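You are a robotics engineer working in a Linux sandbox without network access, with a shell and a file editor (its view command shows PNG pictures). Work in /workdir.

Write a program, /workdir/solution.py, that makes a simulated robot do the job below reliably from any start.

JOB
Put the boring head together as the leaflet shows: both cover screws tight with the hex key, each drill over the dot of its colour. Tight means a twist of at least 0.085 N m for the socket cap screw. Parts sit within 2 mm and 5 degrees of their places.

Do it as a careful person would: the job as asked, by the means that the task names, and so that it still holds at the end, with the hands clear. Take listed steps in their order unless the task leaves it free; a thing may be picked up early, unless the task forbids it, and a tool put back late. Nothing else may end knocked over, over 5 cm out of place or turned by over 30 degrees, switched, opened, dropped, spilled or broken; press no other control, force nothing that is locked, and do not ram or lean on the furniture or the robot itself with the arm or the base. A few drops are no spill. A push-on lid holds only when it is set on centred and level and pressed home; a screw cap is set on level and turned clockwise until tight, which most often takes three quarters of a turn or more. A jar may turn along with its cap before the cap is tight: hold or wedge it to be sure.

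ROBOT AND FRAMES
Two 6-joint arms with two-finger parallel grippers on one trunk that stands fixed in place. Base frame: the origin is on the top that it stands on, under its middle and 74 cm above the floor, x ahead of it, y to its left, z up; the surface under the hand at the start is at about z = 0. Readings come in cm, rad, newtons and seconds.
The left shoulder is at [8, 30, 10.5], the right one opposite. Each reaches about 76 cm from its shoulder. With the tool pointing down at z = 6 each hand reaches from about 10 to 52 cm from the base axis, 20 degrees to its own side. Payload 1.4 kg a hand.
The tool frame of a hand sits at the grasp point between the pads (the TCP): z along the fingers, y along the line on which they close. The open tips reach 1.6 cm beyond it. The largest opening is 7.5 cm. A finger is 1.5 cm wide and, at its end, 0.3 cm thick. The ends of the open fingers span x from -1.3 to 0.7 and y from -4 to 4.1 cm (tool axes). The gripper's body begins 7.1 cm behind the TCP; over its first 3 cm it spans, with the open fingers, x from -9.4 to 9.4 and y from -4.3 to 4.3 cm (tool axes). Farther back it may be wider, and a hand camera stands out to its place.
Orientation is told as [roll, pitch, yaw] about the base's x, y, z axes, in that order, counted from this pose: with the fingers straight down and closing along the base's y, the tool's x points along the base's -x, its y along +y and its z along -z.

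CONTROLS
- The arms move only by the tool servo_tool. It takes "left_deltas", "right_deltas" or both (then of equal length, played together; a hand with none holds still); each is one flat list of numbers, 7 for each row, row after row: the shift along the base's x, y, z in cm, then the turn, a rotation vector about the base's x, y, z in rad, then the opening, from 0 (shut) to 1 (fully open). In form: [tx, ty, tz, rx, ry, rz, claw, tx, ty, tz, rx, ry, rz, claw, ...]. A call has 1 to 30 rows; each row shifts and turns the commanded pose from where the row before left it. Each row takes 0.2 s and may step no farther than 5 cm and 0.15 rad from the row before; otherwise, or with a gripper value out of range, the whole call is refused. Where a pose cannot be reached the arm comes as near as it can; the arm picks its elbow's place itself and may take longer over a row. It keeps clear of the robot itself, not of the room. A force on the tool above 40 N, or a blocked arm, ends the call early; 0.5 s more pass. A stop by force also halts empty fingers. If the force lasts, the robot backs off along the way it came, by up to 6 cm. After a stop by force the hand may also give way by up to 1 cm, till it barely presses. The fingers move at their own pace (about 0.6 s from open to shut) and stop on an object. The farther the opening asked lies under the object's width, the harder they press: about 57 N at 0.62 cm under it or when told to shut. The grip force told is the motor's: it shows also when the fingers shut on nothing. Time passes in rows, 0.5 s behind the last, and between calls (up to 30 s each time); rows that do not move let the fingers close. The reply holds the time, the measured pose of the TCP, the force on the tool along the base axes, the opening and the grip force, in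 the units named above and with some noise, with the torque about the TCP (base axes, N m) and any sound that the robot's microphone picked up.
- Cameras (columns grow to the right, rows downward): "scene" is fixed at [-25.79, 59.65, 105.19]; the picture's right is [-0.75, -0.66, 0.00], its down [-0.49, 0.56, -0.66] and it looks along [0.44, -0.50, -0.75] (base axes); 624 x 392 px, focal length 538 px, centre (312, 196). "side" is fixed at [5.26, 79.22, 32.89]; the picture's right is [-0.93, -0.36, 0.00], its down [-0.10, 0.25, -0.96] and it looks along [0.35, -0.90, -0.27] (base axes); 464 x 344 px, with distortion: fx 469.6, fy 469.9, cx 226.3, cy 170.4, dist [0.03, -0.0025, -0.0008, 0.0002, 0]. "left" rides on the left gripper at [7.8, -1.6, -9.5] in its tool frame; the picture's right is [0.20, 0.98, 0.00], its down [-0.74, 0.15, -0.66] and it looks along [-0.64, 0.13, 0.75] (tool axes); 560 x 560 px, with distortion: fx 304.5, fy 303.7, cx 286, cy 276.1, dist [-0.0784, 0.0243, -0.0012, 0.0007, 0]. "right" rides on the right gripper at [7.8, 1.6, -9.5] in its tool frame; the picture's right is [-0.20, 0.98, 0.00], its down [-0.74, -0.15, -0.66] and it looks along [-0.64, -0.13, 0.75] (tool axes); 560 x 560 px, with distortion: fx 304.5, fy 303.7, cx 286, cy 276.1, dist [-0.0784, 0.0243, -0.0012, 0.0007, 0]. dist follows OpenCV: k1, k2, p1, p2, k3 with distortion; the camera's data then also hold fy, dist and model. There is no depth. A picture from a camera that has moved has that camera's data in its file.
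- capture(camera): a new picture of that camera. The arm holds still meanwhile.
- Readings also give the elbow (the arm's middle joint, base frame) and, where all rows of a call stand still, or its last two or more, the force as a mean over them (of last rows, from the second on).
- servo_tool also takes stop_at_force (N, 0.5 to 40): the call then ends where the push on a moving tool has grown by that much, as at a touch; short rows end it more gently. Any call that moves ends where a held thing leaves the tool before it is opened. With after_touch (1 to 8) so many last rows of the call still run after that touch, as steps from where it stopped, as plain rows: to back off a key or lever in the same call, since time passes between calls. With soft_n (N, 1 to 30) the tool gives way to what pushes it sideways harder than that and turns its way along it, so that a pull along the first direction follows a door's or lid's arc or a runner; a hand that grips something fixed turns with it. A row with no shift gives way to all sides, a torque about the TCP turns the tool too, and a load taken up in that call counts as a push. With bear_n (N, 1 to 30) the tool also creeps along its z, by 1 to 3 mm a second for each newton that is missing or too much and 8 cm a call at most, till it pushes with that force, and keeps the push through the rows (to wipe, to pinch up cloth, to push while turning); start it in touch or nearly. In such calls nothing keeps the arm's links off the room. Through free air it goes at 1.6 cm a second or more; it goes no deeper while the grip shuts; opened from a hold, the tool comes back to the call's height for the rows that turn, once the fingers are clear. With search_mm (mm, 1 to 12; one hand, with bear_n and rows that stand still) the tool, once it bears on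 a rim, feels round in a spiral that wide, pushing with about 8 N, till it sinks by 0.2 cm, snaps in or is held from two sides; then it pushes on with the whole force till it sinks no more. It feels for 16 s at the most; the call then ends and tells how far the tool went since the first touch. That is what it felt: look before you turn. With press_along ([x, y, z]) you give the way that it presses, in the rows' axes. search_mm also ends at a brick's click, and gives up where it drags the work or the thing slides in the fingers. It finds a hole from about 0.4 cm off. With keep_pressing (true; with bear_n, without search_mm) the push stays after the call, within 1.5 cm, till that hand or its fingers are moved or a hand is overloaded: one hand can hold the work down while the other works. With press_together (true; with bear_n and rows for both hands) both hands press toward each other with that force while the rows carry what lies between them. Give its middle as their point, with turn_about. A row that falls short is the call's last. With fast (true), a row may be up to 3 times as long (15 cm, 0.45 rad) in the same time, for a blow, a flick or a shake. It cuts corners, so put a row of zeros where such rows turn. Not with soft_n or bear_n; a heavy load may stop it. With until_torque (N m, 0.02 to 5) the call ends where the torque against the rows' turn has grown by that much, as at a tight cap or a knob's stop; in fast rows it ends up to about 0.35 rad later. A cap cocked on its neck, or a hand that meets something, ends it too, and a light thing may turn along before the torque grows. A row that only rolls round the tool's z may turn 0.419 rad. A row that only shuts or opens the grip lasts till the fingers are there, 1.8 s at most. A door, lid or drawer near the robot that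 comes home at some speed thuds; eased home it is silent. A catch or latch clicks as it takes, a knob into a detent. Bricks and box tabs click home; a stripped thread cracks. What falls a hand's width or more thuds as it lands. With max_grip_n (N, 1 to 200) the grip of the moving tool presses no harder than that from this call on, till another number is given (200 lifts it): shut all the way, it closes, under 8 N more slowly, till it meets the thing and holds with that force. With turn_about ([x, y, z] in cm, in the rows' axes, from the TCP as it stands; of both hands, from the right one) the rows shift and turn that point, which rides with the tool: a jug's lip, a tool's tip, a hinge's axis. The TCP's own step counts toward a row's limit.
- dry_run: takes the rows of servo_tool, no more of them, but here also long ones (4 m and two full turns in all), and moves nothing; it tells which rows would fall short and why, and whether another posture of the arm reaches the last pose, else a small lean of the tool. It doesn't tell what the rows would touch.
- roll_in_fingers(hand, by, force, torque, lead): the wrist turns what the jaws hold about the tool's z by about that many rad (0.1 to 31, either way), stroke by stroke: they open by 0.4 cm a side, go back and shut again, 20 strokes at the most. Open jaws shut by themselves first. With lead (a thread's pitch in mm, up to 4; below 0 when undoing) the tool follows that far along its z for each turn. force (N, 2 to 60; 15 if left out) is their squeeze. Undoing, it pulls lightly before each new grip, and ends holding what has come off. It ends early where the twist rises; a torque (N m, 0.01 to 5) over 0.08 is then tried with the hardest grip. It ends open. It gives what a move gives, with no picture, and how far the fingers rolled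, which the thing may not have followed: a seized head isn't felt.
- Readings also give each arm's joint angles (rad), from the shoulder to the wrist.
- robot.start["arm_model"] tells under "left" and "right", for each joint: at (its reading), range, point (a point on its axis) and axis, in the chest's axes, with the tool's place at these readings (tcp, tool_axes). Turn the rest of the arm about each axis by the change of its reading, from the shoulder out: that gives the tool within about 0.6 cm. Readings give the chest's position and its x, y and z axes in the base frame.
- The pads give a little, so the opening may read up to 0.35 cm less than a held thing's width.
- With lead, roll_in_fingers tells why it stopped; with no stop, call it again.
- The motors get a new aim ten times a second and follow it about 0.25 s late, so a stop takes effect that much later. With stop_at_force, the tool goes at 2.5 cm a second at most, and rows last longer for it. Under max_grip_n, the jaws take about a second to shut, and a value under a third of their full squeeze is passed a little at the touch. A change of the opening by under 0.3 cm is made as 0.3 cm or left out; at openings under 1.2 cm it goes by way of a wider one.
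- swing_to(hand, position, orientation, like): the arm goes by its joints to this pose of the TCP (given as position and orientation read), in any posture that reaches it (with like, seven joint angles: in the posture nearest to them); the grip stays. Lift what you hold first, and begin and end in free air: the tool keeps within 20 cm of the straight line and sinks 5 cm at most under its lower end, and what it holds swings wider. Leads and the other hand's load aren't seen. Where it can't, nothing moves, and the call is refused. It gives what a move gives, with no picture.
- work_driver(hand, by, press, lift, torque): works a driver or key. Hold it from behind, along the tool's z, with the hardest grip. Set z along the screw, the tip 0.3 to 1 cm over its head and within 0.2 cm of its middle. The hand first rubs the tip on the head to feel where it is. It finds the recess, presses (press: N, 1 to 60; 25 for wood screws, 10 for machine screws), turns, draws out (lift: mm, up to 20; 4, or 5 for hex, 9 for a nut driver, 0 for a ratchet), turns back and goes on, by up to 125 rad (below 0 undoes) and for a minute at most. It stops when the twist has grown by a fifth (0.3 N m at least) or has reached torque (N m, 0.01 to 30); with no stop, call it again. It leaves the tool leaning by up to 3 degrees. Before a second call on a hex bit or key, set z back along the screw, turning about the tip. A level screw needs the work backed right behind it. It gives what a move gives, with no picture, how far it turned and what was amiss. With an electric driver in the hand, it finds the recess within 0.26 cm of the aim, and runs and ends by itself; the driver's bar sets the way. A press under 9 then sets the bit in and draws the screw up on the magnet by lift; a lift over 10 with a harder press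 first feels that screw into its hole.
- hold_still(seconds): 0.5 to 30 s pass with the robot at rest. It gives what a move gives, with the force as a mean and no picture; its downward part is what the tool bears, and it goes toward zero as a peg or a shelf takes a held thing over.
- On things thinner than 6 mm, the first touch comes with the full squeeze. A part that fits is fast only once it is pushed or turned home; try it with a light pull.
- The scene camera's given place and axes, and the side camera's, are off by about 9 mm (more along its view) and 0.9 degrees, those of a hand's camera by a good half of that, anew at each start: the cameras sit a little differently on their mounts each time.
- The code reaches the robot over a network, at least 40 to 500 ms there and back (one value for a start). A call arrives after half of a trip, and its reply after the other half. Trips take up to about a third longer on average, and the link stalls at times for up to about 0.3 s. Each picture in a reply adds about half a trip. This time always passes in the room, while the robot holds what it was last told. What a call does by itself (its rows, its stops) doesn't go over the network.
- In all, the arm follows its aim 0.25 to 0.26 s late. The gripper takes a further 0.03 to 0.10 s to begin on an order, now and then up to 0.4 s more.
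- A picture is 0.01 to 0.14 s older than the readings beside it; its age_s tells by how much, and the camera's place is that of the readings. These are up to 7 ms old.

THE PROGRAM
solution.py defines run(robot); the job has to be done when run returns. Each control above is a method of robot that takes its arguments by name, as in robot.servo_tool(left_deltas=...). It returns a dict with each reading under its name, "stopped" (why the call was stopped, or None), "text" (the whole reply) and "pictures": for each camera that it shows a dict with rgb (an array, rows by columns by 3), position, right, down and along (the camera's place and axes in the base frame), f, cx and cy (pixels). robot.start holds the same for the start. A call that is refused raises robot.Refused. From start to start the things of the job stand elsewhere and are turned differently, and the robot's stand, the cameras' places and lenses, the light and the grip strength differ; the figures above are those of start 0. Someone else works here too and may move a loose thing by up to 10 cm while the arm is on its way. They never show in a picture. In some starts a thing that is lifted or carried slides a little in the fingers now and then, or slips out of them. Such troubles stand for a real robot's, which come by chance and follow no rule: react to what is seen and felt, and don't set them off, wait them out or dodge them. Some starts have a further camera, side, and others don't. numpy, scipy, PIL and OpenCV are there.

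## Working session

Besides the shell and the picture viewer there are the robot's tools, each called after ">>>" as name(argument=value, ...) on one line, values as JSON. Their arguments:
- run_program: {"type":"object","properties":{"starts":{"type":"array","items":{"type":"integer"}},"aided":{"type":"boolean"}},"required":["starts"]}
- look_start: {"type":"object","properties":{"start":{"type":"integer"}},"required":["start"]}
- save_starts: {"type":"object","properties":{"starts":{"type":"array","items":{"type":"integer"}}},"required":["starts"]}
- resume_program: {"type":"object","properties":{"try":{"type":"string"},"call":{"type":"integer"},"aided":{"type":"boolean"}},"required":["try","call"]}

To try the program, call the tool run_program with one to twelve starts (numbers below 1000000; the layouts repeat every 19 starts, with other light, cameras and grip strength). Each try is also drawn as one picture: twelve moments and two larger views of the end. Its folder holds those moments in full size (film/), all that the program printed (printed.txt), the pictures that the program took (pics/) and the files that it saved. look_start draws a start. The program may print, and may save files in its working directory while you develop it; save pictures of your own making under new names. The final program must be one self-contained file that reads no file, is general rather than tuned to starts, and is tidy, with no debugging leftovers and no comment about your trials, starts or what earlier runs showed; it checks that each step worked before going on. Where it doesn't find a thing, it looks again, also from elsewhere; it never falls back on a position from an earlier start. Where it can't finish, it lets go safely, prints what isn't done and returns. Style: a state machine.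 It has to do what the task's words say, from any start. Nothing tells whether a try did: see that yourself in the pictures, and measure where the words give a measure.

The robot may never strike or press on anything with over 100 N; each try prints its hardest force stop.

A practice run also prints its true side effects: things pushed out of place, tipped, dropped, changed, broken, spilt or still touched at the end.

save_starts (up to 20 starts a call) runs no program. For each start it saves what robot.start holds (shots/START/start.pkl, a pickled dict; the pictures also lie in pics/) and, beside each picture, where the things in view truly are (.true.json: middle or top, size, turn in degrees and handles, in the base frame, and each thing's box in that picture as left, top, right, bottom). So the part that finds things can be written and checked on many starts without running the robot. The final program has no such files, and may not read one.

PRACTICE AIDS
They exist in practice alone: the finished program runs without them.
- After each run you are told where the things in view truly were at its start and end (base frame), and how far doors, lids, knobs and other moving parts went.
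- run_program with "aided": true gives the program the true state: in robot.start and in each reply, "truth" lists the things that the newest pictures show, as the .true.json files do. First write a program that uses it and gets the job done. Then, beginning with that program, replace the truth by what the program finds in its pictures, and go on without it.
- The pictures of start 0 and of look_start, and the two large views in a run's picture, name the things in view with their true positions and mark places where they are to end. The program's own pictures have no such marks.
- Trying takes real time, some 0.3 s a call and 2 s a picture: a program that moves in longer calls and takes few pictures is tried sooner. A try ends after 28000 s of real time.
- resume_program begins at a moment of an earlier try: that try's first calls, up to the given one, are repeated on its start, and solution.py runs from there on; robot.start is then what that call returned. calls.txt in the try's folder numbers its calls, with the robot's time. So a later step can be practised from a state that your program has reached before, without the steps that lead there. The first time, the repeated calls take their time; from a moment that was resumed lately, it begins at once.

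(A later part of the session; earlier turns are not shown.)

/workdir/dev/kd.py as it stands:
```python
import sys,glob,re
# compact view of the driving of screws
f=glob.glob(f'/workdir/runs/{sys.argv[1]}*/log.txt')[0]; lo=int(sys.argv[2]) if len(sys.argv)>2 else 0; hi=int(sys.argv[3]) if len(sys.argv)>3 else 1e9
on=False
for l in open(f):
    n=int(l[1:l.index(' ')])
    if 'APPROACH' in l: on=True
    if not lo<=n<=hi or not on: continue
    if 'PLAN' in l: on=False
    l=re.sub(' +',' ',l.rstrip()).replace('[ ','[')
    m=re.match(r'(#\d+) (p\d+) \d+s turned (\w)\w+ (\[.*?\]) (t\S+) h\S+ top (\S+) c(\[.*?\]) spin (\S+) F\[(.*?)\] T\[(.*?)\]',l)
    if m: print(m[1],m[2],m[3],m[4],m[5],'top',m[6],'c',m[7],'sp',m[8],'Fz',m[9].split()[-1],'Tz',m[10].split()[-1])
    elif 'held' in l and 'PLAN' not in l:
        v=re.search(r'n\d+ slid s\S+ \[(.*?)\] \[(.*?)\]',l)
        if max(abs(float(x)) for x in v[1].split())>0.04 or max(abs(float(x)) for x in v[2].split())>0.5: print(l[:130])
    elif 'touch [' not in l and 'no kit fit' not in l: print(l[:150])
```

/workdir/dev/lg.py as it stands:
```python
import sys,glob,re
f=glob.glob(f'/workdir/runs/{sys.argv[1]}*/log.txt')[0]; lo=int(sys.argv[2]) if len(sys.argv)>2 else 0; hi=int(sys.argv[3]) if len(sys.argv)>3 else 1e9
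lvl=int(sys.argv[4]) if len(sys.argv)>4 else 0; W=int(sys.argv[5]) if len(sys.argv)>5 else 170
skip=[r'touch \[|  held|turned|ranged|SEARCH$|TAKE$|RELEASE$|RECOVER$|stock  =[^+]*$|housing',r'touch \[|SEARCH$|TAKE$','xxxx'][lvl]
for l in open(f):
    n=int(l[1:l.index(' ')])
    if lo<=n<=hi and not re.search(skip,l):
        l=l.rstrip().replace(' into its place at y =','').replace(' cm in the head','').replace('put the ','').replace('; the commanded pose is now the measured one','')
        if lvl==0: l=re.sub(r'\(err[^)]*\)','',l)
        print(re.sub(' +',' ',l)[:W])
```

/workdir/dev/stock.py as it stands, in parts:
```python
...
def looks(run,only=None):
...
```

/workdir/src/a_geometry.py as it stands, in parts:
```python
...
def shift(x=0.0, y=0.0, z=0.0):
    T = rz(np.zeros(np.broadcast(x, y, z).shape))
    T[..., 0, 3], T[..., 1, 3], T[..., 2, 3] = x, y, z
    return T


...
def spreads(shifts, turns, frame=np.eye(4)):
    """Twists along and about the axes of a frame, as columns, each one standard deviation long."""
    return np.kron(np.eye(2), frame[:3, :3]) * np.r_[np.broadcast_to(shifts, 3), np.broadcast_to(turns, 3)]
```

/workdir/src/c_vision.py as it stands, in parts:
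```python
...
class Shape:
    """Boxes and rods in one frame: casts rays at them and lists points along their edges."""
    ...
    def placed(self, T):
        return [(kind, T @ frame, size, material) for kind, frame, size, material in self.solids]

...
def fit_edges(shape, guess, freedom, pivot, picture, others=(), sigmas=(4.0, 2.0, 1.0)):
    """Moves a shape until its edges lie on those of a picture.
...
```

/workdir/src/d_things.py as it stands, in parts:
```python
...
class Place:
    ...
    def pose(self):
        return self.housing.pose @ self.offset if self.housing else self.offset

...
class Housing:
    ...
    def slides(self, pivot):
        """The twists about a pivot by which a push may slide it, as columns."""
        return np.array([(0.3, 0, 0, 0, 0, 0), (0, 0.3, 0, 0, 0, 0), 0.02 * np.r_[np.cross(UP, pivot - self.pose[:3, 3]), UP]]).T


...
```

```bash
cd /workdir/dev; for s in 75 78; do echo == $s; python lg.py 032_start$s 0 3000 0 200 2>/dev/null | grep -A14 -m1 "PLAN tighten"; python kd.py 032_start$s | grep -A8 APPROACH | cut -c1-120; done
```

```text
== 75
#422 p94 474s PLAN tighten the screw at y = -11.2 | key[ 10.4 -27. 5.6]t1 r g8.2 lean-11 c0.2 @[0.13 -11.18 4.00] t0.0 h0
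#436 p97 493s APPROACH
#447 p100 504s look right no kit fit s0.80 n763
#550 p112 698s !! servo_tool stopped in row 3 (right hand): the torque grew by the amount asked []
#550 p112 698s PULL_TIGHT
#561 p113 706s PLAN tighten the screw at y = 11.2 | held key r g8.2 lean-12 c0.1 @[-10.00 1.00 1.20] t0.0 h0 > l g8.2 lean-11 c0.1 @[0.02 11.22 4.00] t0.0 h0
#574 p116 718s look right no kit fit s0.82 n669
#584 p117 728s PLAN tighten the screw at y = 11.2 | key[-10. 1.9 5.6]t13 l g8.2 lean-11 c0.3 @[0.19 11.25 4.00] t0.0 h0
#596 p120 748s APPROACH
#607 p123 761s look left no kit fit s0.81 n61
#649 p129 807s look left no kit fit s0.82 n40
#686 p134 849s look left no kit fit s0.81 n48
#711 p137 876s look left no kit fit s0.77 n38
#757 p143 928s look left no kit fit s0.82 n39
#826 p152 1022s look left no kit fit s0.74 n38
#436 p97 493s APPROACH
#447 p100 504s ranged [0. -0.01 0. ] [-0.1 0. 0. ] s0.79 (no truth)
#457 p101 F [0.20 -11.05 5.52] t0.5 top 5.84 c [0.13 -11.18] sp 2.88 Fz 9.1 Tz 0.12
#458 p101 F [0.25 -11.23 5.51] t0.5 top 5.84 c [0.12 -11.12] sp 0.79 Fz 9.5 Tz 0.09
#466 p102 F [0.17 -11.01 5.49] t0.6 top 5.88 c [0.12 -11.12] sp 2.88 Fz 11. Tz 0.07
#467 p102 F [0.24 -11.21 5.46] t0.7 top 5.88 c [0.15 -11.14] sp 0.79 Fz 5.2 Tz 0.01
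#475 p103 F [0.19 -11.07 5.41] t0.4 top 5.83 c [0.15 -11.14] sp 2.88 Fz 9.3 Tz 0.04
#476 p103 F [0.24 -11.21 5.41] t0.8 top 5.83 c [0.11 -11.14] sp 0.79 Fz 6. Tz 0.06
#484 p104 F [0.16 -10.98 5.36] t0.5 top 5.78 c [0.11 -11.14] sp 2.88 Fz 7.2 Tz 0.07
--
#596 p120 748s APPROACH
#607 p123 761s ranged [-0.01 -0.05 0.06] [0.1 -0.1 0.2] s0.70 (no truth)
#619 p124 F [0.09 11.37 5.80] t0.7 top 5.84 c [0.19 11.25] sp 1.57 Fz 23.5 Tz 0.04
#627 p125 F [0.22 11.31 5.76] t1.2 top 5.84 c [0.19 11.25] sp 1.57 Fz 23. Tz 0.05
#630 p126 788s held True firm s0.76 n136 slid s0.76 [-0.05 0.01 -0.06] [-0.3 1.5 -0.3] [0.03 10.92 6.42] t1.6 h58 (no tr
#635 p126 F [0.40 11.30 5.73] t1.3 top 5.84 c [0.19 11.25] sp 1.57 Fz 18.7 Tz 0.06
#638 p127 798s held True firm s0.76 n153 slid s0.78 [0.02 -0.01 -0.14] [-0.6 2.6 -0.4] [-0.06 10.85 6.54] t2.7 h56 (no t
#649 p129 807s ranged [0.01 0.05 -0.06] [-0.1 0.2 -0.3] s0.72 (no truth)
#658 p129 F [0.29 11.28 5.68] t0.7 top 5.78 c [0.19 11.25] sp 1.57 Fz 17.7 Tz 0.06
--
#980 p171 1207s APPROACH
#992 p174 1217s ranged [0. 0.02 -0.01] [0.5 -0.1 -0.2] s0.66 (no truth)
#1004 p175 F [0.80 10.74 4.82] t1.7 top 5.19 c [0.19 11.25] sp 1.70 Fz 5.4 Tz 0.04
#1012 p176 F [0.85 10.77 4.79] t1.8 top 5.19 c [0.19 11.25] sp 1.70 Fz 10.2 Tz 0.1
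#1019 p177 F [0.80 10.68 4.79] t1.8 top 5.19 c [0.19 11.25] sp 1.70 Fz 7.9 Tz -0.02
#1031 p180 1262s ranged [-0.03 -0.06 0.03] [-0.1 0.1 -0.2] s0.67 (no truth)
#1040 p180 F [0.66 10.83 4.86] t1.5 top 5.26 c [0.19 11.25] sp 1.70 Fz 4.7 Tz 0.11
#1048 p181 F [0.70 10.79 4.83] t2.1 top 5.26 c [0.19 11.25] sp 1.70 Fz 8.7 Tz 0.07
#1056 p182 F [0.80 10.75 4.80] t2.2 top 5.26 c [0.19 11.25] sp 1.70 Fz 10. Tz 0.06
== 78
#495 p112 710s PLAN tighten the screw at y = -11.2 | key[ 10.5 -27. 5.6]t0 r g8.2 lean-11 c0.7 @[0.00 -11.20 4.00] t0.0 h0
#507 p115 728s APPROACH
#520 p118 739s look right no kit fit s0.72 n362
#644 p133 952s !! servo_tool stopped in row 8 (right hand): the torque grew by the amount asked []
#644 p133 952s PULL_TIGHT
#651 p134 956s PLAN tighten the screw at y = 11.2 | held key r g8.2 lean-11 c0.2 @[-10.00 1.00 1.20] t0.0 h0 > l g8.2 lean-11 c0.1 @[0.00 11.20 4.00] t0.0 h0
#664 p137 970s look right no kit fit s0.81 n601
#671 p138 976s look right no kit fit s0.81 n646
#691 p140 994s look right no kit fit s0.81 n634
#699 p141 1002s look right no kit fit s0.81 n626
#709 p142 1011s PLAN tighten the screw at y = 11.2 | key[-10. 1.9 5.6]t13 l g8.2 lean-11 c0.3 @[0.00 11.20 4.00] t0.0 h0
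#721 p145 1031s APPROACH
#733 p148 1046s look left no kit fit s0.83 n103
#871 p166 1268s look left no kit fit s0.83 n75
#890 p167 1292s !! servo_tool stopped in row 8 (left hand): the torque grew by the amount asked []
#507 p115 728s APPROACH
#520 p118 739s ranged [0.04 -0.1 0.12] [0.2 0.1 -0.8] s0.73 (no truth)
#530 p119 F [0.03 -11.24 5.57] t0.6 top 5.85 c [0. -11.2] sp 2.62 Fz 7.7 Tz 0.06
#531 p119 F [0.07 -11.26 5.58] t0.5 top 5.85 c [-0.03 -11.16] sp 0.52 Fz 7.5 Tz 0.03
#539 p120 F [0.01 -11.12 5.51] t0.4 top 5.95 c [-0.03 -11.16] sp 2.62 Fz 7.8 Tz 0.09
#540 p120 F [0.03 -11.23 5.52] t0.6 top 5.95 c [-0.05 -11.19] sp 0.52 Fz 4.3 Tz 0.08
#548 p121 F [-0.01 -11.14 5.49] t0.6 top 5.89 c [-0.05 -11.19] sp 2.62 Fz 8.3 Tz 0.09
#549 p121 F [0.02 -11.17 5.48] t0.5 top 5.89 c [-0.06 -11.15] sp 0.52 Fz 1.8 Tz 0.04
#557 p122 F [0.04 -10.96 5.69] t0.9 top 5.85 c [-0.06 -11.15] sp 2.62 Fz 15. Tz 0.08
--
#721 p145 1031s APPROACH
#733 p148 1046s ranged [-0. -0.03 0.07] [0.1 -0. 0.1] s0.74 (err [0.03 -0.11 -0.07] true t0)
#745 p149 F [0.09 11.19 5.71] t0.5 top 5.86 c [0. 11.2] sp 1.70 Fz 14.1 Tz 0.07
#753 p150 F [0.15 11.26 5.53] t0.6 top 5.86 c [0. 11.2] sp 1.70 Fz 7.3 Tz 0.08
#754 p150 F [-0.01 11.10 5.55] t0.7 top 5.86 c [-0.01 11.24] sp -0.39 Fz 12.3 Tz 0.02
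#761 p151 F [0.13 11.23 5.43] t0.9 top 5.92 c [-0.01 11.24] sp 1.70 Fz 8.8 Tz 0.1
#762 p151 F [0.04 11.16 5.47] t0.7 top 5.92 c [0.05 11.26] sp -0.39 Fz 7. Tz 0.08
#770 p152 F [0.12 11.17 5.38] t0.5 top 5.84 c [0.05 11.26] sp 1.70 Fz 7.2 Tz 0.1
#771 p152 F [0.05 11.17 5.45] t0.6 top 5.84 c [0.08 11.27] sp -0.39 Fz 5.9 Tz 0.08
--
#1157 p201 1597s APPROACH
#1169 p204 1606s ranged [0. -0.03 0.01] [-0.1 -0.1 0. ] s0.68 (err [-0.18 -0.2 0.05] true t0)
#1179 p205 F [0.61 10.86 4.73] t2.2 top 4.84 c [0. 11.2] sp 1.83 Fz 13.5 Tz 0.02
#1187 p206 F [0.77 10.72 4.73] t2.4 top 4.84 c [0. 11.2] sp 1.83 Fz 14. Tz 0.06
#1195 p207 F [0.62 10.75 4.70] t2.4 top 4.84 c [0. 11.2] sp 1.83 Fz 16.2 Tz 0.03
#1207 p210 1648s ranged [-0.01 -0.02 -0.01] [-0.1 0.1 -0. ] s0.67 (err [-0.19 -0.23 -0.04] true t0)
#1216 p210 F [0.64 10.90 4.72] t2.0 top 4.85 c [0. 11.2] sp 1.83 Fz 12.4 Tz 0.02
#1224 p211 F [0.60 10.79 4.69] t2.3 top 4.85 c [0. 11.2] sp 1.83 Fz 15.4 Tz 0.04
#1232 p212 F [0.70 10.80 4.73] t2.0 top 4.85 c [0. 11.2] sp 1.83 Fz 11.4 Tz 0.07
```

```bash
cd /workdir/dev; python kd.py 032_start78 771 1156 | cut -c1-125 | head -90
```

```text
#771 p152 F [0.05 11.17 5.45] t0.6 top 5.84 c [0.08 11.27] sp -0.39 Fz 5.9 Tz 0.08
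#778 p153 F [0.17 11.25 5.40] t0.6 top 5.82 c [0.08 11.27] sp 1.70 Fz 9. Tz 0.09
#779 p153 F [0.05 11.20 5.38] t0.7 top 5.82 c [0.1 11.25] sp -0.39 Fz 5.3 Tz 0.09
#786 p154 F [0.15 11.23 5.28] t0.6 top 5.75 c [0.1 11.25] sp 1.70 Fz 8. Tz 0.07
#787 p154 F [0.11 11.27 5.32] t0.8 top 5.75 c [0.08 11.27] sp -0.39 Fz 4.5 Tz 0.07
#795 p155 F [0.32 11.30 5.54] t1.2 top 5.69 c [0.08 11.27] sp 1.70 Fz 15.6 Tz 0.06
#803 p156 F [0.20 11.32 5.22] t0.7 top 5.69 c [0.08 11.27] sp 1.70 Fz 6.3 Tz 0.06
#804 p156 F [0.06 11.16 5.27] t0.8 top 5.69 c [0.05 11.27] sp -0.39 Fz 5.7 Tz 0.06
#810 p157 F [0.21 11.23 5.18] t0.8 top 5.64 c [0.05 11.27] sp 1.70 Fz 11.3 Tz 0.07
#811 p157 F [0.07 11.16 5.20] t0.8 top 5.64 c [-0.01 11.29] sp -0.39 Fz 5.3 Tz 0.04
#819 p158 F [0.22 11.32 5.15] t0.5 top 5.57 c [-0.01 11.29] sp 1.70 Fz 9.2 Tz 0.06
#820 p158 F [0.08 11.17 5.11] t0.6 top 5.57 c [-0. 11.31] sp -0.39 Fz 4.5 Tz 0.06
#828 p159 F [0.23 11.41 5.35] t1.0 top 5.48 c [-0. 11.31] sp 1.70 Fz 17.2 Tz 0.03
#834 p160 F [0.20 11.25 5.05] t0.6 top 5.48 c [-0. 11.31] sp 1.70 Fz 7.8 Tz 0.07
#835 p160 F [0.04 11.13 5.08] t0.7 top 5.48 c [-0.05 11.3 ] sp -0.39 Fz 9.2 Tz 0.07
#843 p161 F [0.11 11.40 5.29] t0.7 top 5.45 c [-0.05 11.3 ] sp 1.70 Fz 12.4 Tz 0.08
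#851 p162 F [0.07 11.43 5.25] t0.9 top 5.45 c [-0.05 11.3 ] sp 1.70 Fz 14.9 Tz 0.08
#858 p163 F [0.20 11.32 5.25] t1.1 top 5.45 c [-0.05 11.3 ] sp 1.70 Fz 15.6 Tz 0.06
#871 p166 1268s ranged [-0.02 -0.07 0.08] [0.1 0.1 -0.2] s0.72 (err [-0.05 0.07 -0.09] true t0)
#882 p166 F [0.22 11.30 5.26] t0.8 top 5.33 c [-0.05 11.3 ] sp 1.70 Fz 18.6 Tz 0.11
#890 p167 1292s !! servo_tool stopped in row 8 (left hand): the torque grew by the amount asked; the commanded pose is now th
#890 p167 T [0.28 11.20 5.04] t1.5 top 5.33 c [-0.05 11.3 ] sp 1.73 Fz 1.3 Tz 0.04
#890 p167 1292s PULL_TIGHT
#892 p167 F [0.24 11.15 4.99] t0.9 top 5.33 c [-0.12 11.26] sp 1.65 Fz 8.5 Tz 0.17
#893 p167 F [0.19 11.15 4.96] t1.1 top 5.33 c [-0.12 11.26] sp 1.57 Fz 12.2 Tz 0.26
#894 p167 F [0.20 11.10 4.96] t1.2 top 5.33 c [-0.12 11.26] sp 1.49 Fz 12.6 Tz 0.31
#895 p167 F [0.18 11.11 4.93] t1.3 top 5.33 c [-0.12 11.26] sp 1.41 Fz 8.6 Tz 0.42
#896 p167 F [0.18 11.06 4.95] t1.1 top 5.33 c [-0.12 11.26] sp 1.33 Fz 8.6 Tz 0.41
#897 p167 F [0.27 11.07 5.07] t1.1 top 5.33 c [-0.12 11.26] sp 1.43 Fz 0.3 Tz -0.07
#900 p168 1302s held True firm s0.78 n158 slid s0.78 [-0.02 0. -0.01] [-0.1 0.6 -0.2] [-0.22 11.07 5.93] t1.1 h71 (err [-0.09
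#905 p168 F [0.16 11.10 5.26] t1.2 top 5.33 c [-0.12 11.26] sp 1.70 Fz 15.5 Tz 0.11
#912 p169 F [0.23 11.21 4.95] t1.1 top 5.33 c [-0.12 11.26] sp 1.70 Fz 6.9 Tz 0.03
#920 p170 F [0.27 11.24 4.93] t1.1 top 5.33 c [-0.12 11.26] sp 1.70 Fz 8.5 Tz 0.07
#933 p173 1340s ranged [-0.03 -0.07 0.08] [0.2 0.2 -0.1] s0.73 (err [-0.11 -0.03 -0.08] true t0)
#944 p173 F [1.28 11.20 4.76] t2.9 top 5.03 c [-0.12 11.26] sp 1.70 Fz 10.3 Tz 0.08
#947 p174 1356s held True firm s0.63 n157 slid s0.78 [-0.13 -0.04 -0.43] [-0.7 8.6 -0.6] [-0.68 10.13 6.25] t9.0 h64 (err [-0
#956 p176 1363s ranged [0.16 0.61 -0.63] [-3.4 1. -0.5] s0.76 (err [0.17 0.74 -0.6 ] true t0)
#966 p176 F [0.05 10.98 4.39] t1.2 top 4.93 c [-0.12 11.26] sp 1.70 Fz -2.8 Tz -0.01
#967 p176 F [-0.43 11.24 4.40] t0.7 top 4.93 c [-0.21 11.25] sp -0.39 Fz 0. Tz 0.02
#975 p177 F [0.37 10.89 4.33] t1.6 top 4.77 c [-0.21 11.25] sp 1.70 Fz 3.2 Tz 0.12
#982 p178 F [0.41 10.90 4.34] t1.6 top 4.77 c [-0.21 11.25] sp 1.70 Fz 6.7 Tz 0.07
#990 p179 F [0.42 10.86 4.36] t1.9 top 4.77 c [-0.21 11.25] sp 1.70 Fz 5.3 Tz 0.04
#1003 p182 1424s held True firm s0.82 n80 slid s0.82 [-0.03 0. -0.03] [0. 0.8 -0.1] [0.70 11.11 4.40] t0.3 h100 (err [0.2 0.8
#1003 p182 1424s ranged [-0.19 -0.65 0.51] [1.8 -0.6 0.1] s0.78 (err [-0.03 0.07 -0.03] true t0)
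#1014 p182 F [1.08 11.22 4.87] t2.6 top 5.04 c [-0.21 11.25] sp 1.70 Fz 8.3 Tz 0.08
#1017 p183 1440s held True firm s0.67 n148 slid s0.72 [0.02 -0.03 0.02] [-1.6 0.5 -0.1] [-0.51 11.17 5.67] t2.0 h18 (err [0.0
#1022 p183 F [-0.00 10.90 4.35] t0.9 top 5.04 c [-0.21 11.25] sp 1.70 Fz 1.7 Tz 0.06
#1030 p184 F [0.14 11.18 4.34] t0.7 top 5.04 c [-0.21 11.25] sp 1.70 Fz 1.3 Tz 0.08
#1038 p185 F [0.05 11.09 4.33] t1.0 top 5.04 c [-0.21 11.25] sp 1.70 Fz 2.1 Tz 0.03
#1052 p188 1479s ranged [-0.28 -0.77 0.7 ] [0.1 0.4 -1.1] s0.63 (err [-0.1 -0.25 -0.01] true t0)
#1063 p188 F [0.27 10.71 4.69] t1.3 top 4.80 c [-0.21 11.25] sp 1.70 Fz 11.3 Tz 0.06
#1071 p189 F [0.59 10.82 4.70] t2.3 top 4.80 c [-0.21 11.25] sp 1.70 Fz 16.1 Tz 0.02
#1077 p190 F [0.22 10.82 4.69] t1.9 top 4.80 c [-0.21 11.25] sp 1.70 Fz 15.4 Tz 0.08
#1083 p191 F [0.62 10.67 4.73] t2.1 top 4.80 c [-0.21 11.25] sp 1.70 Fz 14.6 Tz 0.05
#1096 p194 1530s ranged [0.02 0.04 -0.01] [0.1 -0.1 -0.1] s0.63 (err [-0.13 -0.05 0.02] true t0)
#1106 p194 F [0.29 10.93 4.73] t2.4 top 4.82 c [-0.21 11.25] sp 1.70 Fz 11.7 Tz 0.06
#1114 p195 F [0.19 10.55 4.71] t2.0 top 4.82 c [-0.21 11.25] sp 1.70 Fz 14. Tz 0.09
#1122 p196 F [0.66 10.82 4.73] t2.4 top 4.82 c [-0.21 11.25] sp 1.70 Fz 12.4 Tz 0.07
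#1129 p197 F [0.18 11.02 4.67] t2.4 top 4.82 c [-0.21 11.25] sp 1.70 Fz 14.2 Tz 0.07
#1141 p200 1580s ranged [0.02 0.03 -0. ] [0.1 -0. -0.1] s0.63 (err [-0.17 -0.18 0.03] true t0)
#1152 p200 F [0.38 10.80 4.70] t1.6 top 4.84 c [-0.21 11.25] sp 1.70 Fz 14.2 Tz 0.08
#1154 p200 1595s TROUBLE stroke the key does not drive the screw home
#1154 p200 1595s RECOVER
```

```bash
cd /workdir/dev; python kd.py 032_start75 596 980 | cut -c1-125 | head -60; grep -h housing ../runs/032_start7[58]/log.txt
```

```text
#596 p120 748s held True firm s0.73 n138 slid s0.76 [-0.04 -0.02 -0.04] [-0. -0.8 -0.9] [-9.94 0.81 6.73] t14.7 h88 (no truth
#596 p120 748s APPROACH
#607 p123 761s ranged [-0.01 -0.05 0.06] [0.1 -0.1 0.2] s0.70 (no truth)
#619 p124 F [0.09 11.37 5.80] t0.7 top 5.84 c [0.19 11.25] sp 1.57 Fz 23.5 Tz 0.04
#627 p125 F [0.22 11.31 5.76] t1.2 top 5.84 c [0.19 11.25] sp 1.57 Fz 23. Tz 0.05
#630 p126 788s held True firm s0.76 n136 slid s0.76 [-0.05 0.01 -0.06] [-0.3 1.5 -0.3] [0.03 10.92 6.42] t1.6 h58 (no truth)
#635 p126 F [0.40 11.30 5.73] t1.3 top 5.84 c [0.19 11.25] sp 1.57 Fz 18.7 Tz 0.06
#638 p127 798s held True firm s0.76 n153 slid s0.78 [0.02 -0.01 -0.14] [-0.6 2.6 -0.4] [-0.06 10.85 6.54] t2.7 h56 (no truth)
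#649 p129 807s ranged [0.01 0.05 -0.06] [-0.1 0.2 -0.3] s0.72 (no truth)
#658 p129 F [0.29 11.28 5.68] t0.7 top 5.78 c [0.19 11.25] sp 1.57 Fz 17.7 Tz 0.06
#666 p130 F [0.68 11.17 5.58] t1.8 top 5.78 c [0.19 11.25] sp 1.57 Fz 13.6 Tz 0.08
#669 p131 831s held True firm s0.67 n158 slid s0.77 [-0.01 0. -0. ] [-0.9 0.6 -0.1] [0.03 11.18 6.47] t0.9 h36 (no truth)
#674 p131 F [0.93 11.09 5.47] t1.8 top 5.78 c [0.19 11.25] sp 1.57 Fz 12.5 Tz 0.06
#677 p132 842s held True firm s0.65 n163 slid s0.79 [-0.15 -0.05 -0.35] [-0. 8.5 0.2] [-0.40 10.14 6.94] t8.7 h59 (no truth)
#686 p134 849s ranged [-0.08 -0.07 0.07] [-2. 1.3 0.1] s0.77 (no truth)
#697 p134 F [0.07 11.45 4.72] t0.4 top 5.56 c [0.19 11.25] sp 1.57 Fz -1.5 Tz 0.08
#711 p137 876s ranged [-0.3 -0.54 0.49] [-0.2 0.3 -0.1] s0.70 (no truth)
#721 p137 F [0.66 10.52 4.76] t1.6 top 5.12 c [0.19 11.25] sp 1.57 Fz 2.9 Tz 0.07
#729 p138 F [0.95 10.65 4.74] t2.5 top 5.12 c [0.19 11.25] sp 1.57 Fz 9.6 Tz 0.09
#736 p139 F [0.62 10.62 4.74] t2.2 top 5.12 c [0.19 11.25] sp 1.57 Fz 9.9 Tz 0.04
#744 p140 F [0.93 10.50 4.77] t2.4 top 5.12 c [0.19 11.25] sp 1.57 Fz 7.6 Tz 0.01
#757 p143 928s ranged [-0.06 -0.12 0.09] [0.7 -0.1 0.2] s0.68 (no truth)
#767 p143 F [0.53 10.79 4.78] t2.0 top 5.05 c [0.19 11.25] sp 1.57 Fz 11.4 Tz 0.05
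#775 p144 F [0.37 10.67 4.78] t1.6 top 5.05 c [0.19 11.25] sp 1.57 Fz 13.9 Tz 0.09
#783 p145 F [0.88 10.67 4.81] t2.3 top 5.05 c [0.19 11.25] sp 1.57 Fz 14. Tz 0.03
#791 p146 F [0.34 11.02 4.79] t1.5 top 5.05 c [0.19 11.25] sp 1.57 Fz 14.4 Tz 0.07
#792 p146 F [-0.73 10.61 4.85] t3.8 top 5.05 c [-0.09 11.66] sp -0.52 Fz 9.7 Tz 0.1
#800 p147 F [0.29 11.13 4.78] t1.9 top 5.05 c [-0.09 11.66] sp 1.57 Fz 17. Tz 0.06
#806 p148 F [0.28 11.12 4.81] t1.8 top 5.05 c [-0.09 11.66] sp 1.57 Fz 12.7 Tz 0.1
#814 p149 F [0.31 11.14 4.77] t2.0 top 5.05 c [-0.09 11.66] sp 1.57 Fz 19.1 Tz 0.03
#826 p152 1022s ranged [0. 0.03 -0.04] [0. 0.1 0. ] s0.66 (no truth)
#837 p152 F [0.33 11.17 4.85] t1.9 top 5.18 c [-0.09 11.66] sp 1.57 Fz 9.2 Tz 0.03
#845 p153 F [0.32 11.13 4.85] t2.2 top 5.18 c [-0.09 11.66] sp 1.57 Fz 11.1 Tz 0.1
#852 p154 F [0.25 11.33 4.82] t1.3 top 5.18 c [-0.09 11.66] sp 1.57 Fz 9.7 Tz 0.04
#859 p155 F [0.28 11.54 4.83] t1.6 top 5.18 c [-0.09 11.66] sp 1.57 Fz 12.8 Tz 0.06
#872 p158 1078s ranged [-0. 0.01 -0.01] [0.1 0. -0. ] s0.67 (no truth)
#883 p158 F [0.35 11.04 4.84] t1.9 top 5.16 c [-0.09 11.66] sp 1.57 Fz 7.5 Tz 0.04
#891 p159 F [0.26 11.48 4.77] t1.4 top 5.16 c [-0.09 11.66] sp 1.57 Fz 14.6 Tz 0.08
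#899 p160 F [0.24 11.37 4.82] t1.3 top 5.16 c [-0.09 11.66] sp 1.57 Fz 10. Tz 0.08
#905 p161 F [0.41 11.05 4.81] t1.7 top 5.16 c [-0.09 11.66] sp 1.57 Fz 11.5 Tz 0.07
#918 p164 1134s ranged [0. 0.03 -0.01] [0.2 0. 0. ] s0.65 (no truth)
#927 p164 F [0.30 11.45 4.81] t1.7 top 5.10 c [-0.09 11.66] sp 1.57 Fz 13.4 Tz 0.04
#935 p165 F [0.43 10.97 4.83] t2.0 top 5.10 c [-0.09 11.66] sp 1.57 Fz 9. Tz 0.05
#943 p166 F [0.45 11.08 4.79] t2.1 top 5.10 c [-0.09 11.66] sp 1.57 Fz 14. Tz 0.07
#951 p167 F [0.31 11.40 4.79] t1.9 top 5.10 c [-0.09 11.66] sp 1.57 Fz 14.1 Tz 0.06
#964 p170 1188s ranged [-0.03 -0.04 -0. ] [0.1 0.2 -0. ] s0.65 (no truth)
#975 p170 F [0.27 11.28 4.85] t1.5 top 5.16 c [-0.09 11.66] sp 1.57 Fz 11.4 Tz 0.11
#977 p170 1205s TROUBLE stroke the key does not drive the screw home
#977 p170 1205s RECOVER
#980 p171 1207s PLAN tighten the screw at y = 11.2 cm in the head | held key l g8.2 lean-29 c0.0 @[0.19 11.25 4.00] t0.0 h0
#980 p171 1207s APPROACH
#379 p83 431s   housing [0.07 0.02] 0.28 cover [0.1 0. ]
#563 p114 709s   housing [0.17 0.05] -0.09 cover [0.2 0. ]
#1228 p203 1492s   housing [0.29 0.07] -0.38 cover [0.4 0.1]
#1391 p232 1851s   housing [0.13 0.02] -0.27 cover [0.2 0. ]
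```

```bash
cd /workdir/dev; python - <<'EOF'
import cv2,numpy as np
ims=[cv2.imread(f'/workdir/runs/032_start{s}/ov/{n:03d}.jpg') for s,n in ((75,122),(75,124),(78,147),(78,172))]
ims=[cv2.resize(i,None,fx=0.75,fy=0.75,interpolation=cv2.INTER_AREA) for i in ims]
cv2.imwrite('/workdir/v/k.png',np.vstack([np.hstack(ims[:2]),np.hstack(ims[2:])]))
EOF
```

```text
(no output)
```

View /workdir/v/k.png

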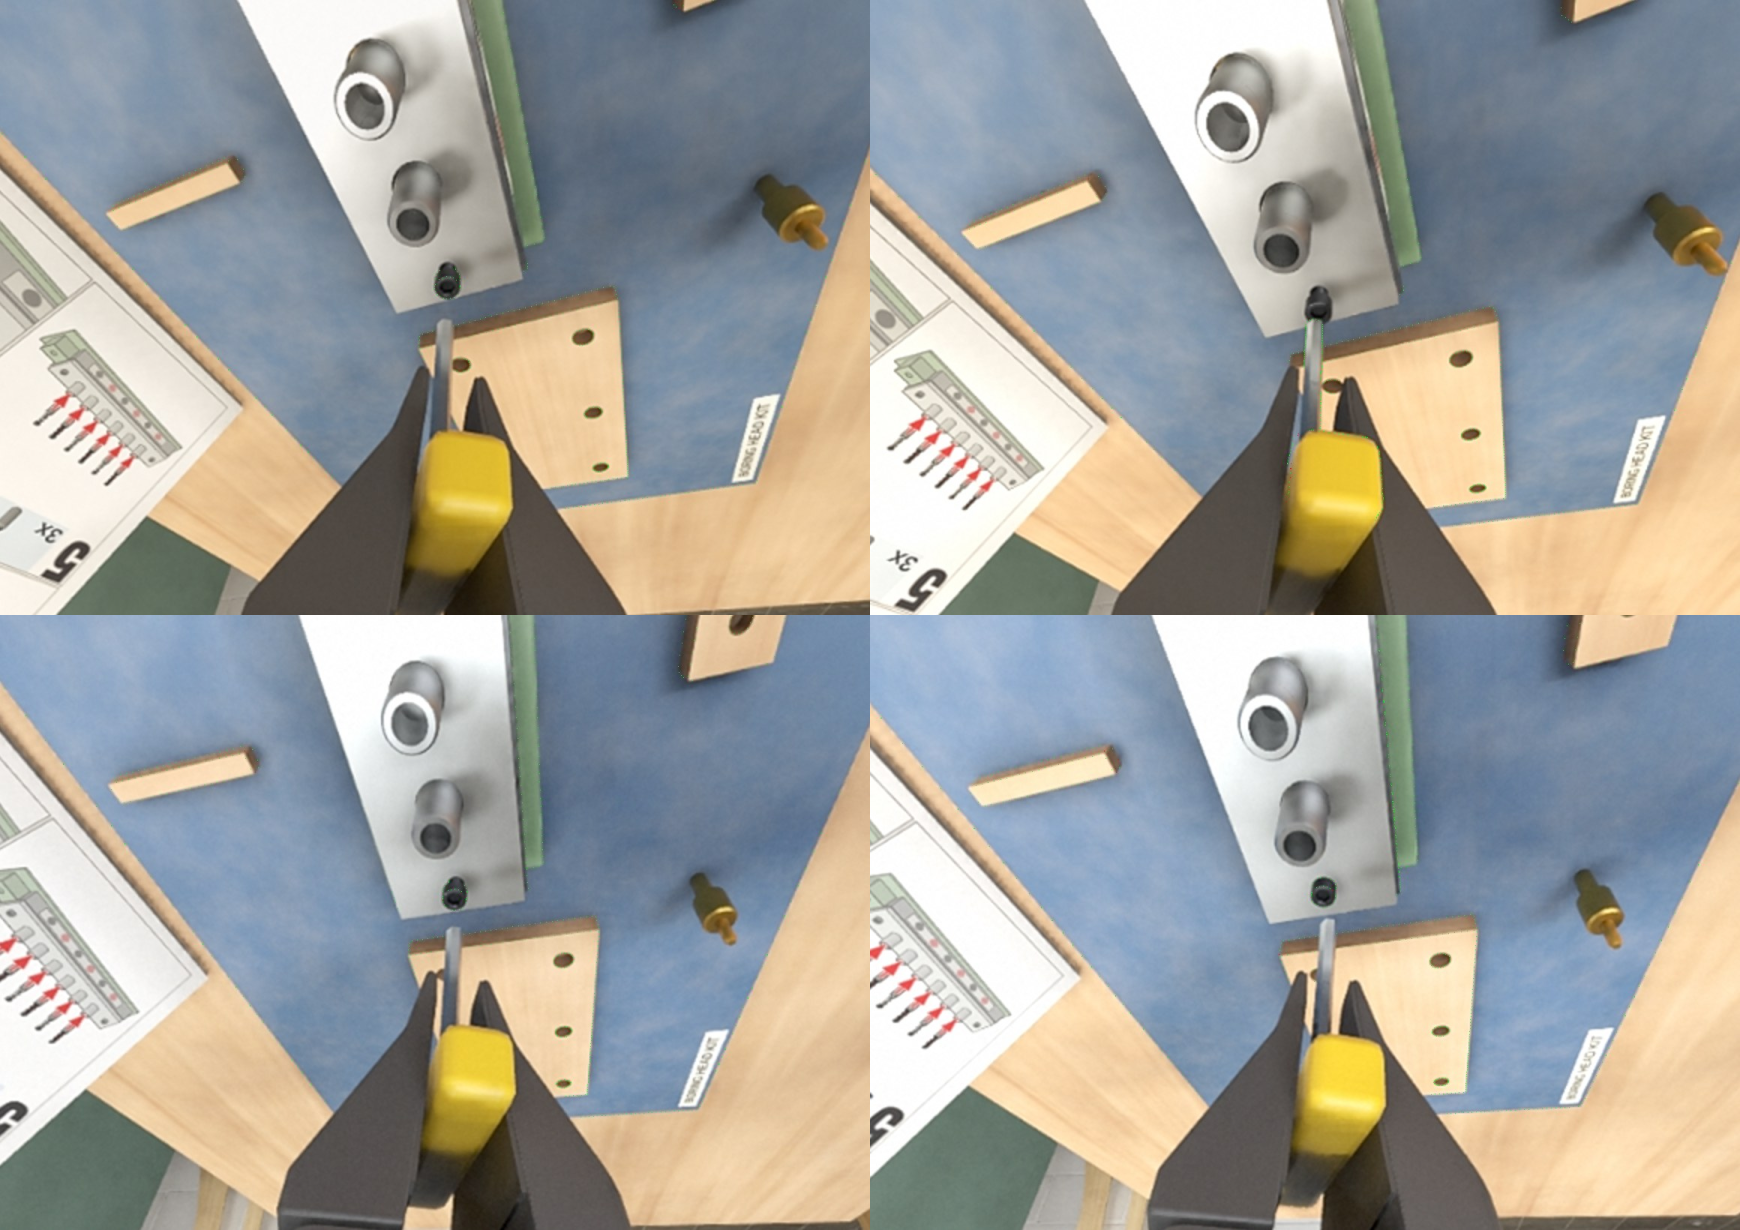

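```bash
cd /workdir/dev; cat > /tmp/a.py <<'EOF'
from stock import *
for run,only in (('032_start75',range(120,134)),('032_start78',list(range(145,152))+list(range(160,175)))):
  print(run)
  for p,d in looks(run,only):
    H=d['H']; seat=H.seats[SCREW][1] if H.seats[SCREW][1].pose[1,3]>0 else H.seats[SCREW][0]
    t=[q for q in d['truth'] if q.kind is SCREW and q.pose[1,3]>5]
    tk=[q for q in d['truth'] if q.kind is KEY]
    sc=[q for q in d['parts'] if q.kind is SCREW and q.pose[1,3]>5][0]
    oth=d['fixtures']+[s for o in d['parts'] if o is not sc for s in o.solids]
    z=t[0].pose[2,3] if t else 4.0
    g=shift(z=z-4.0)@seat.pose
    f=fit_edges(SCREW.shape,g,spreads((0.2,0.2,0.01),0.005),g[:3,3],p,oth,(4,2,1))
    f2=fit_edges(SCREW.shape,g,spreads((0.2,0.2,0.2),0.005),g[:3,3],p,oth,(4,2,1))
    g=H.pose@COVER.seats[0].pose
    asm=Shape(COVER.shape.placed(COVER.seats[0].pose)+[s for k in SPINDLE.seats for s in SPINDLE.shape.placed(k.pose)]+HOUSING.solids)
    oth=BOARD.solids+d['around']+KEY.shape.placed(d['held'][1])+sc.solids
    f3=fit_edges(asm,H.pose,H.slides(seat.pose[:3,3]),seat.pose[:3,3],p,oth,(4,2,1))
    print(d['npic'],'seat',seat.pose[:2,3],'true',t and t[0].pose[:3,3],'| fit',f.pose[:2,3],f'{f.support:.2f} n{f.count}','| free',f2.pose[:3,3],f'{f2.support:.2f}','| asm',(f3.pose@seat.offset)[:2,3],f'{f3.support:.2f} n{f3.count}','| tip',d['held'][1][:3,3])
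EOF
PYTHONPATH=$PYTHONPATH:. python /tmp/a.py
```

```text
032_start75
120 seat [ 0.19 11.25] true [ 0.2  11.3   4.01] | fit [ 0.19 11.25] 0.00 n0 | free [ 0.19 11.25  4.01] 0.00 | asm [ 0.19 11.25] 0.79 n1338 | tip [-9.9   0.94  6.65]
121 seat [ 0.19 11.25] true [ 0.2  11.3   4.01] | fit [ 0.19 11.26] 0.81 n31 | free [ 0.17 11.23  4.07] 0.81 | asm [ 0.17 11.23] 0.76 n326 | tip [-0.06 11.16  8.19]
122 seat [ 0.19 11.25] true [ 0.2  11.3   4.01] | fit [ 0.21 11.26] 0.81 n32 | free [ 0.19 11.21  4.1 ] 0.81 | asm [ 0.19 11.23] 0.78 n279 | tip [ 0.26 11.33  8.09]
123 seat [ 0.19 11.25] true [ 0.2  11.3   4.01] | fit [ 0.21 11.26] 0.76 n40 | free [ 0.18 11.17  4.13] 0.77 | asm [ 0.19 11.24] 0.76 n340 | tip [ 1.13 10.93  4.75]
124 seat [ 0.19 11.25] true [ 0.2  11.3   4.01] | fit [ 0.22 11.27] 0.78 n35 | free [ 0.19 11.2   4.11] 0.79 | asm [ 0.19 11.24] 0.78 n274 | tip [ 0.33 11.28  6.58]
125 seat [ 0.19 11.25] true [ 0.2  11.3   4.01] | fit [ 0.22 11.27] 0.75 n32 | free [ 0.2  11.21  4.12] 0.74 | asm [ 0.19 11.24] 0.78 n331 | tip [ 0.1  11.13  6.43]
126 seat [ 0.19 11.25] true [ 0.2  11.3   4.01] | fit [ 0.21 11.25] 0.77 n32 | free [ 0.17 11.15  4.17] 0.79 | asm [ 0.19 11.24] 0.78 n344 | tip [ 0.17 11.04  6.35]
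127 seat [ 0.19 11.25] true [ 0.2  11.3   4.01] | fit [ 0.2  11.26] 0.74 n31 | free [ 0.18 11.2   4.1 ] 0.74 | asm [ 0.19 11.23] 0.79 n320 | tip [ 0.21 11.17  6.39]
128 seat [ 0.19 11.25] true [ 0.2  11.3   4.01] | fit [ 0.19 11.23] 0.79 n37 | free [ 0.17 11.18  4.09] 0.80 | asm [ 0.19 11.23] 0.77 n308 | tip [ 0.26 11.27  7.56]
129 seat [ 0.19 11.25] true [ 0.2  11.3   4.01] | fit [ 0.2  11.21] 0.79 n38 | free [ 0.17 11.13  4.1 ] 0.79 | asm [ 0.19 11.23] 0.79 n278 | tip [ 1.06 10.88  4.93]
130 seat [ 0.19 11.25] true [ 0.2  11.3   4.01] | fit [ 0.2  11.24] 0.74 n33 | free [ 0.17 11.19  4.1 ] 0.74 | asm [ 0.19 11.23] 0.78 n324 | tip [ 0.2  11.16  6.3 ]
131 seat [ 0.19 11.25] true [ 0.2  11.3   4.01] | fit [ 0.19 11.2 ] 0.70 n34 | free [ 0.16 11.14  4.11] 0.71 | asm [ 0.19 11.22] 0.77 n329 | tip [ 0.17 11.19  6.46]
132 seat [ 0.19 11.25] true [ 0.2  11.3   4.01] | fit [ 0.17 11.16] 0.69 n34 | free [ 0.15 11.12  4.06] 0.68 | asm [ 0.19 11.23] 0.77 n333 | tip [ 0.21 11.13  6.47]
133 seat [ 0.19 11.25] true [ 0.2  11.3   4.01] | fit [ 0.17 11.19] 0.82 n40 | free [ 0.16 11.16  4.05] 0.82 | asm [ 0.2  11.24] 0.75 n307 | tip [ 0.19 11.11  7.82]
032_start78
145 seat [ 0.  11.2] true [ 0.1  11.2   4.01] | fit [ 0.  11.2] 0.00 n0 | free [ 0.   11.2   4.01] 0.00 | asm [-0.   11.22] 0.78 n1387 | tip [-10.14   1.06   6.75]
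146 seat [ 0.  11.2] true [ 0.1  11.2   4.01] | fit [ 0.02 11.21] 0.82 n30 | free [ 0.02 11.2   4.03] 0.82 | asm [ 0.  11.2] 0.78 n329 | tip [ 0.01 10.85  8.29]
147 seat [ 0.  11.2] true [ 0.1  11.2   4.01] | fit [ 0.03 11.21] 0.84 n30 | free [ 0.01 11.16  4.08] 0.83 | asm [-0.   11.21] 0.79 n308 | tip [ 0.01 11.25  8.  ]
148 seat [ 0.  11.2] true [ 0.1  11.2   4.01] | fit [ 0.03 11.21] 0.64 n39 | free [ 0.01 11.18  4.06] 0.69 | asm [-0.01 11.2 ] 0.75 n337 | tip [ 0.86 11.04  4.76]
149 seat [ 0.  11.2] true [ 0.1  11.2   4.01] | fit [ 0.01 11.19] 0.79 n30 | free [ 0.01 11.16  4.05] 0.79 | asm [-0.  11.2] 0.79 n336 | tip [ 0.1  11.32  6.56]
150 seat [ 0.  11.2] true [ 0.1  11.2   4.01] | fit [ 0.   11.19] 0.78 n28 | free [ 0.   11.18  4.02] 0.78 | asm [-0.02 11.2 ] 0.78 n359 | tip [-0.16 11.    6.44]
151 seat [ 0.  11.2] true [ 0.1  11.2   4.01] | fit [ 0.02 11.18] 0.77 n28 | free [ 0.01 11.16  4.04] 0.77 | asm [ 0.  11.2] 0.78 n354 | tip [-0.04 11.03  6.6 ]
160 seat [ 0.  11.2] true [ 0.1  11.2   3.61] | fit [-0.   11.18] 0.82 n29 | free [-0.   11.17  3.62] 0.82 | asm [-0.01 11.2 ] 0.76 n343 | tip [ 0.1  11.21  6.05]
161 seat [ 0.  11.2] true [ 0.1  11.2   3.61] | fit [ 0.01 11.14] 0.81 n29 | free [ 0.01 11.14  3.61] 0.81 | asm [ 0.01 11.2 ] 0.78 n376 | tip [-0.13 11.19  6.11]
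162 seat [ 0.  11.2] true [ 0.1  11.2   3.51] | fit [ 0.02 11.2 ] 0.82 n31 | free [ 0.01 11.18  3.54] 0.82 | asm [ 0.  11.2] 0.77 n346 | tip [-0.11 11.14  6.09]
163 seat [ 0.  11.2] true [ 0.1  11.2   3.51] | fit [ 0.01 11.18] 0.81 n30 | free [ 0.01 11.16  3.55] 0.81 | asm [-0.  11.2] 0.76 n339 | tip [-0.06 11.3   5.99]
164 seat [ 0.  11.2] true [ 0.1  11.2   3.51] | fit [-0.   11.18] 0.82 n32 | free [-0.   11.17  3.52] 0.82 | asm [-0.01 11.2 ] 0.78 n379 | tip [-0.11 11.08  6.05]
165 seat [ 0.  11.2] true [ 0.1  11.2   3.51] | fit [ 0.02 11.18] 0.84 n34 | free [ 0.02 11.17  3.52] 0.84 | asm [ 0.01 11.2 ] 0.78 n342 | tip [ 0.08 11.16  7.43]
166 seat [ 0.  11.2] true [ 0.1  11.2   3.51] | fit [ 0.01 11.17] 0.84 n31 | free [ 0.01 11.17  3.51] 0.84 | asm [ 0.01 11.2 ] 0.76 n341 | tip [ 0.89 11.13  4.73]
167 seat [ 0.  11.2] true [ 0.1  11.2   3.51] | fit [-0.   11.17] 0.82 n31 | free [-0.   11.16  3.52] 0.82 | asm [-0.  11.2] 0.78 n407 | tip [-0.14 10.97  5.91]
168 seat [ 0.  11.2] true [ 0.1  11.2   3.51] | fit [ 0.02 11.18] 0.81 n32 | free [ 0.02 11.18  3.51] 0.81 | asm [ 0.01 11.2 ] 0.78 n369 | tip [-0.19 11.13  5.92]
169 seat [ 0.  11.2] true [ 0.1  11.2   3.51] | fit [-0.01 11.17] 0.81 n28 | free [-0.01 11.18  3.5 ] 0.81 | asm [ 0.01 11.2 ] 0.77 n477 | tip [-0.27 11.03  5.93]
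170 seat [ 0.  11.2] true [ 0.1  11.2   3.51] | fit [ 0.02 11.16] 0.82 n33 | free [ 0.02 11.16  3.51] 0.82 | asm [ 0.02 11.2 ] 0.78 n361 | tip [-0.08 11.19  6.01]
171 seat [ 0.  11.2] true [ 0.1  11.2   3.51] | fit [-0.   11.15] 0.80 n34 | free [ 0.   11.17  3.49] 0.80 | asm [-0.   11.19] 0.77 n359 | tip [-0.17 11.33  5.91]
172 seat [ 0.  11.2] true [ 0.1  11.2   3.51] | fit [ 0.01 11.17] 0.84 n36 | free [ 0.01 11.18  3.51] 0.84 | asm [ 0.01 11.2 ] 0.79 n352 | tip [-0.23 11.1   7.34]
173 seat [ 0.  11.2] true [ 0.1  11.2   3.51] | fit [ 0.01 11.15] 0.81 n28 | free [ 0.01 11.16  3.5 ] 0.81 | asm [ 0.   11.19] 0.75 n337 | tip [ 0.84 11.06  4.74]
174 seat [ 0.  11.2] true [ 0.1  11.2   3.51] | fit [ 0.05 11.19] 0.54 n31 | free [ 0.01 11.14  3.57] 0.53 | asm [ 0.02 11.2 ] 0.78 n361 | tip [-0.15 11.19  5.7 ]
```

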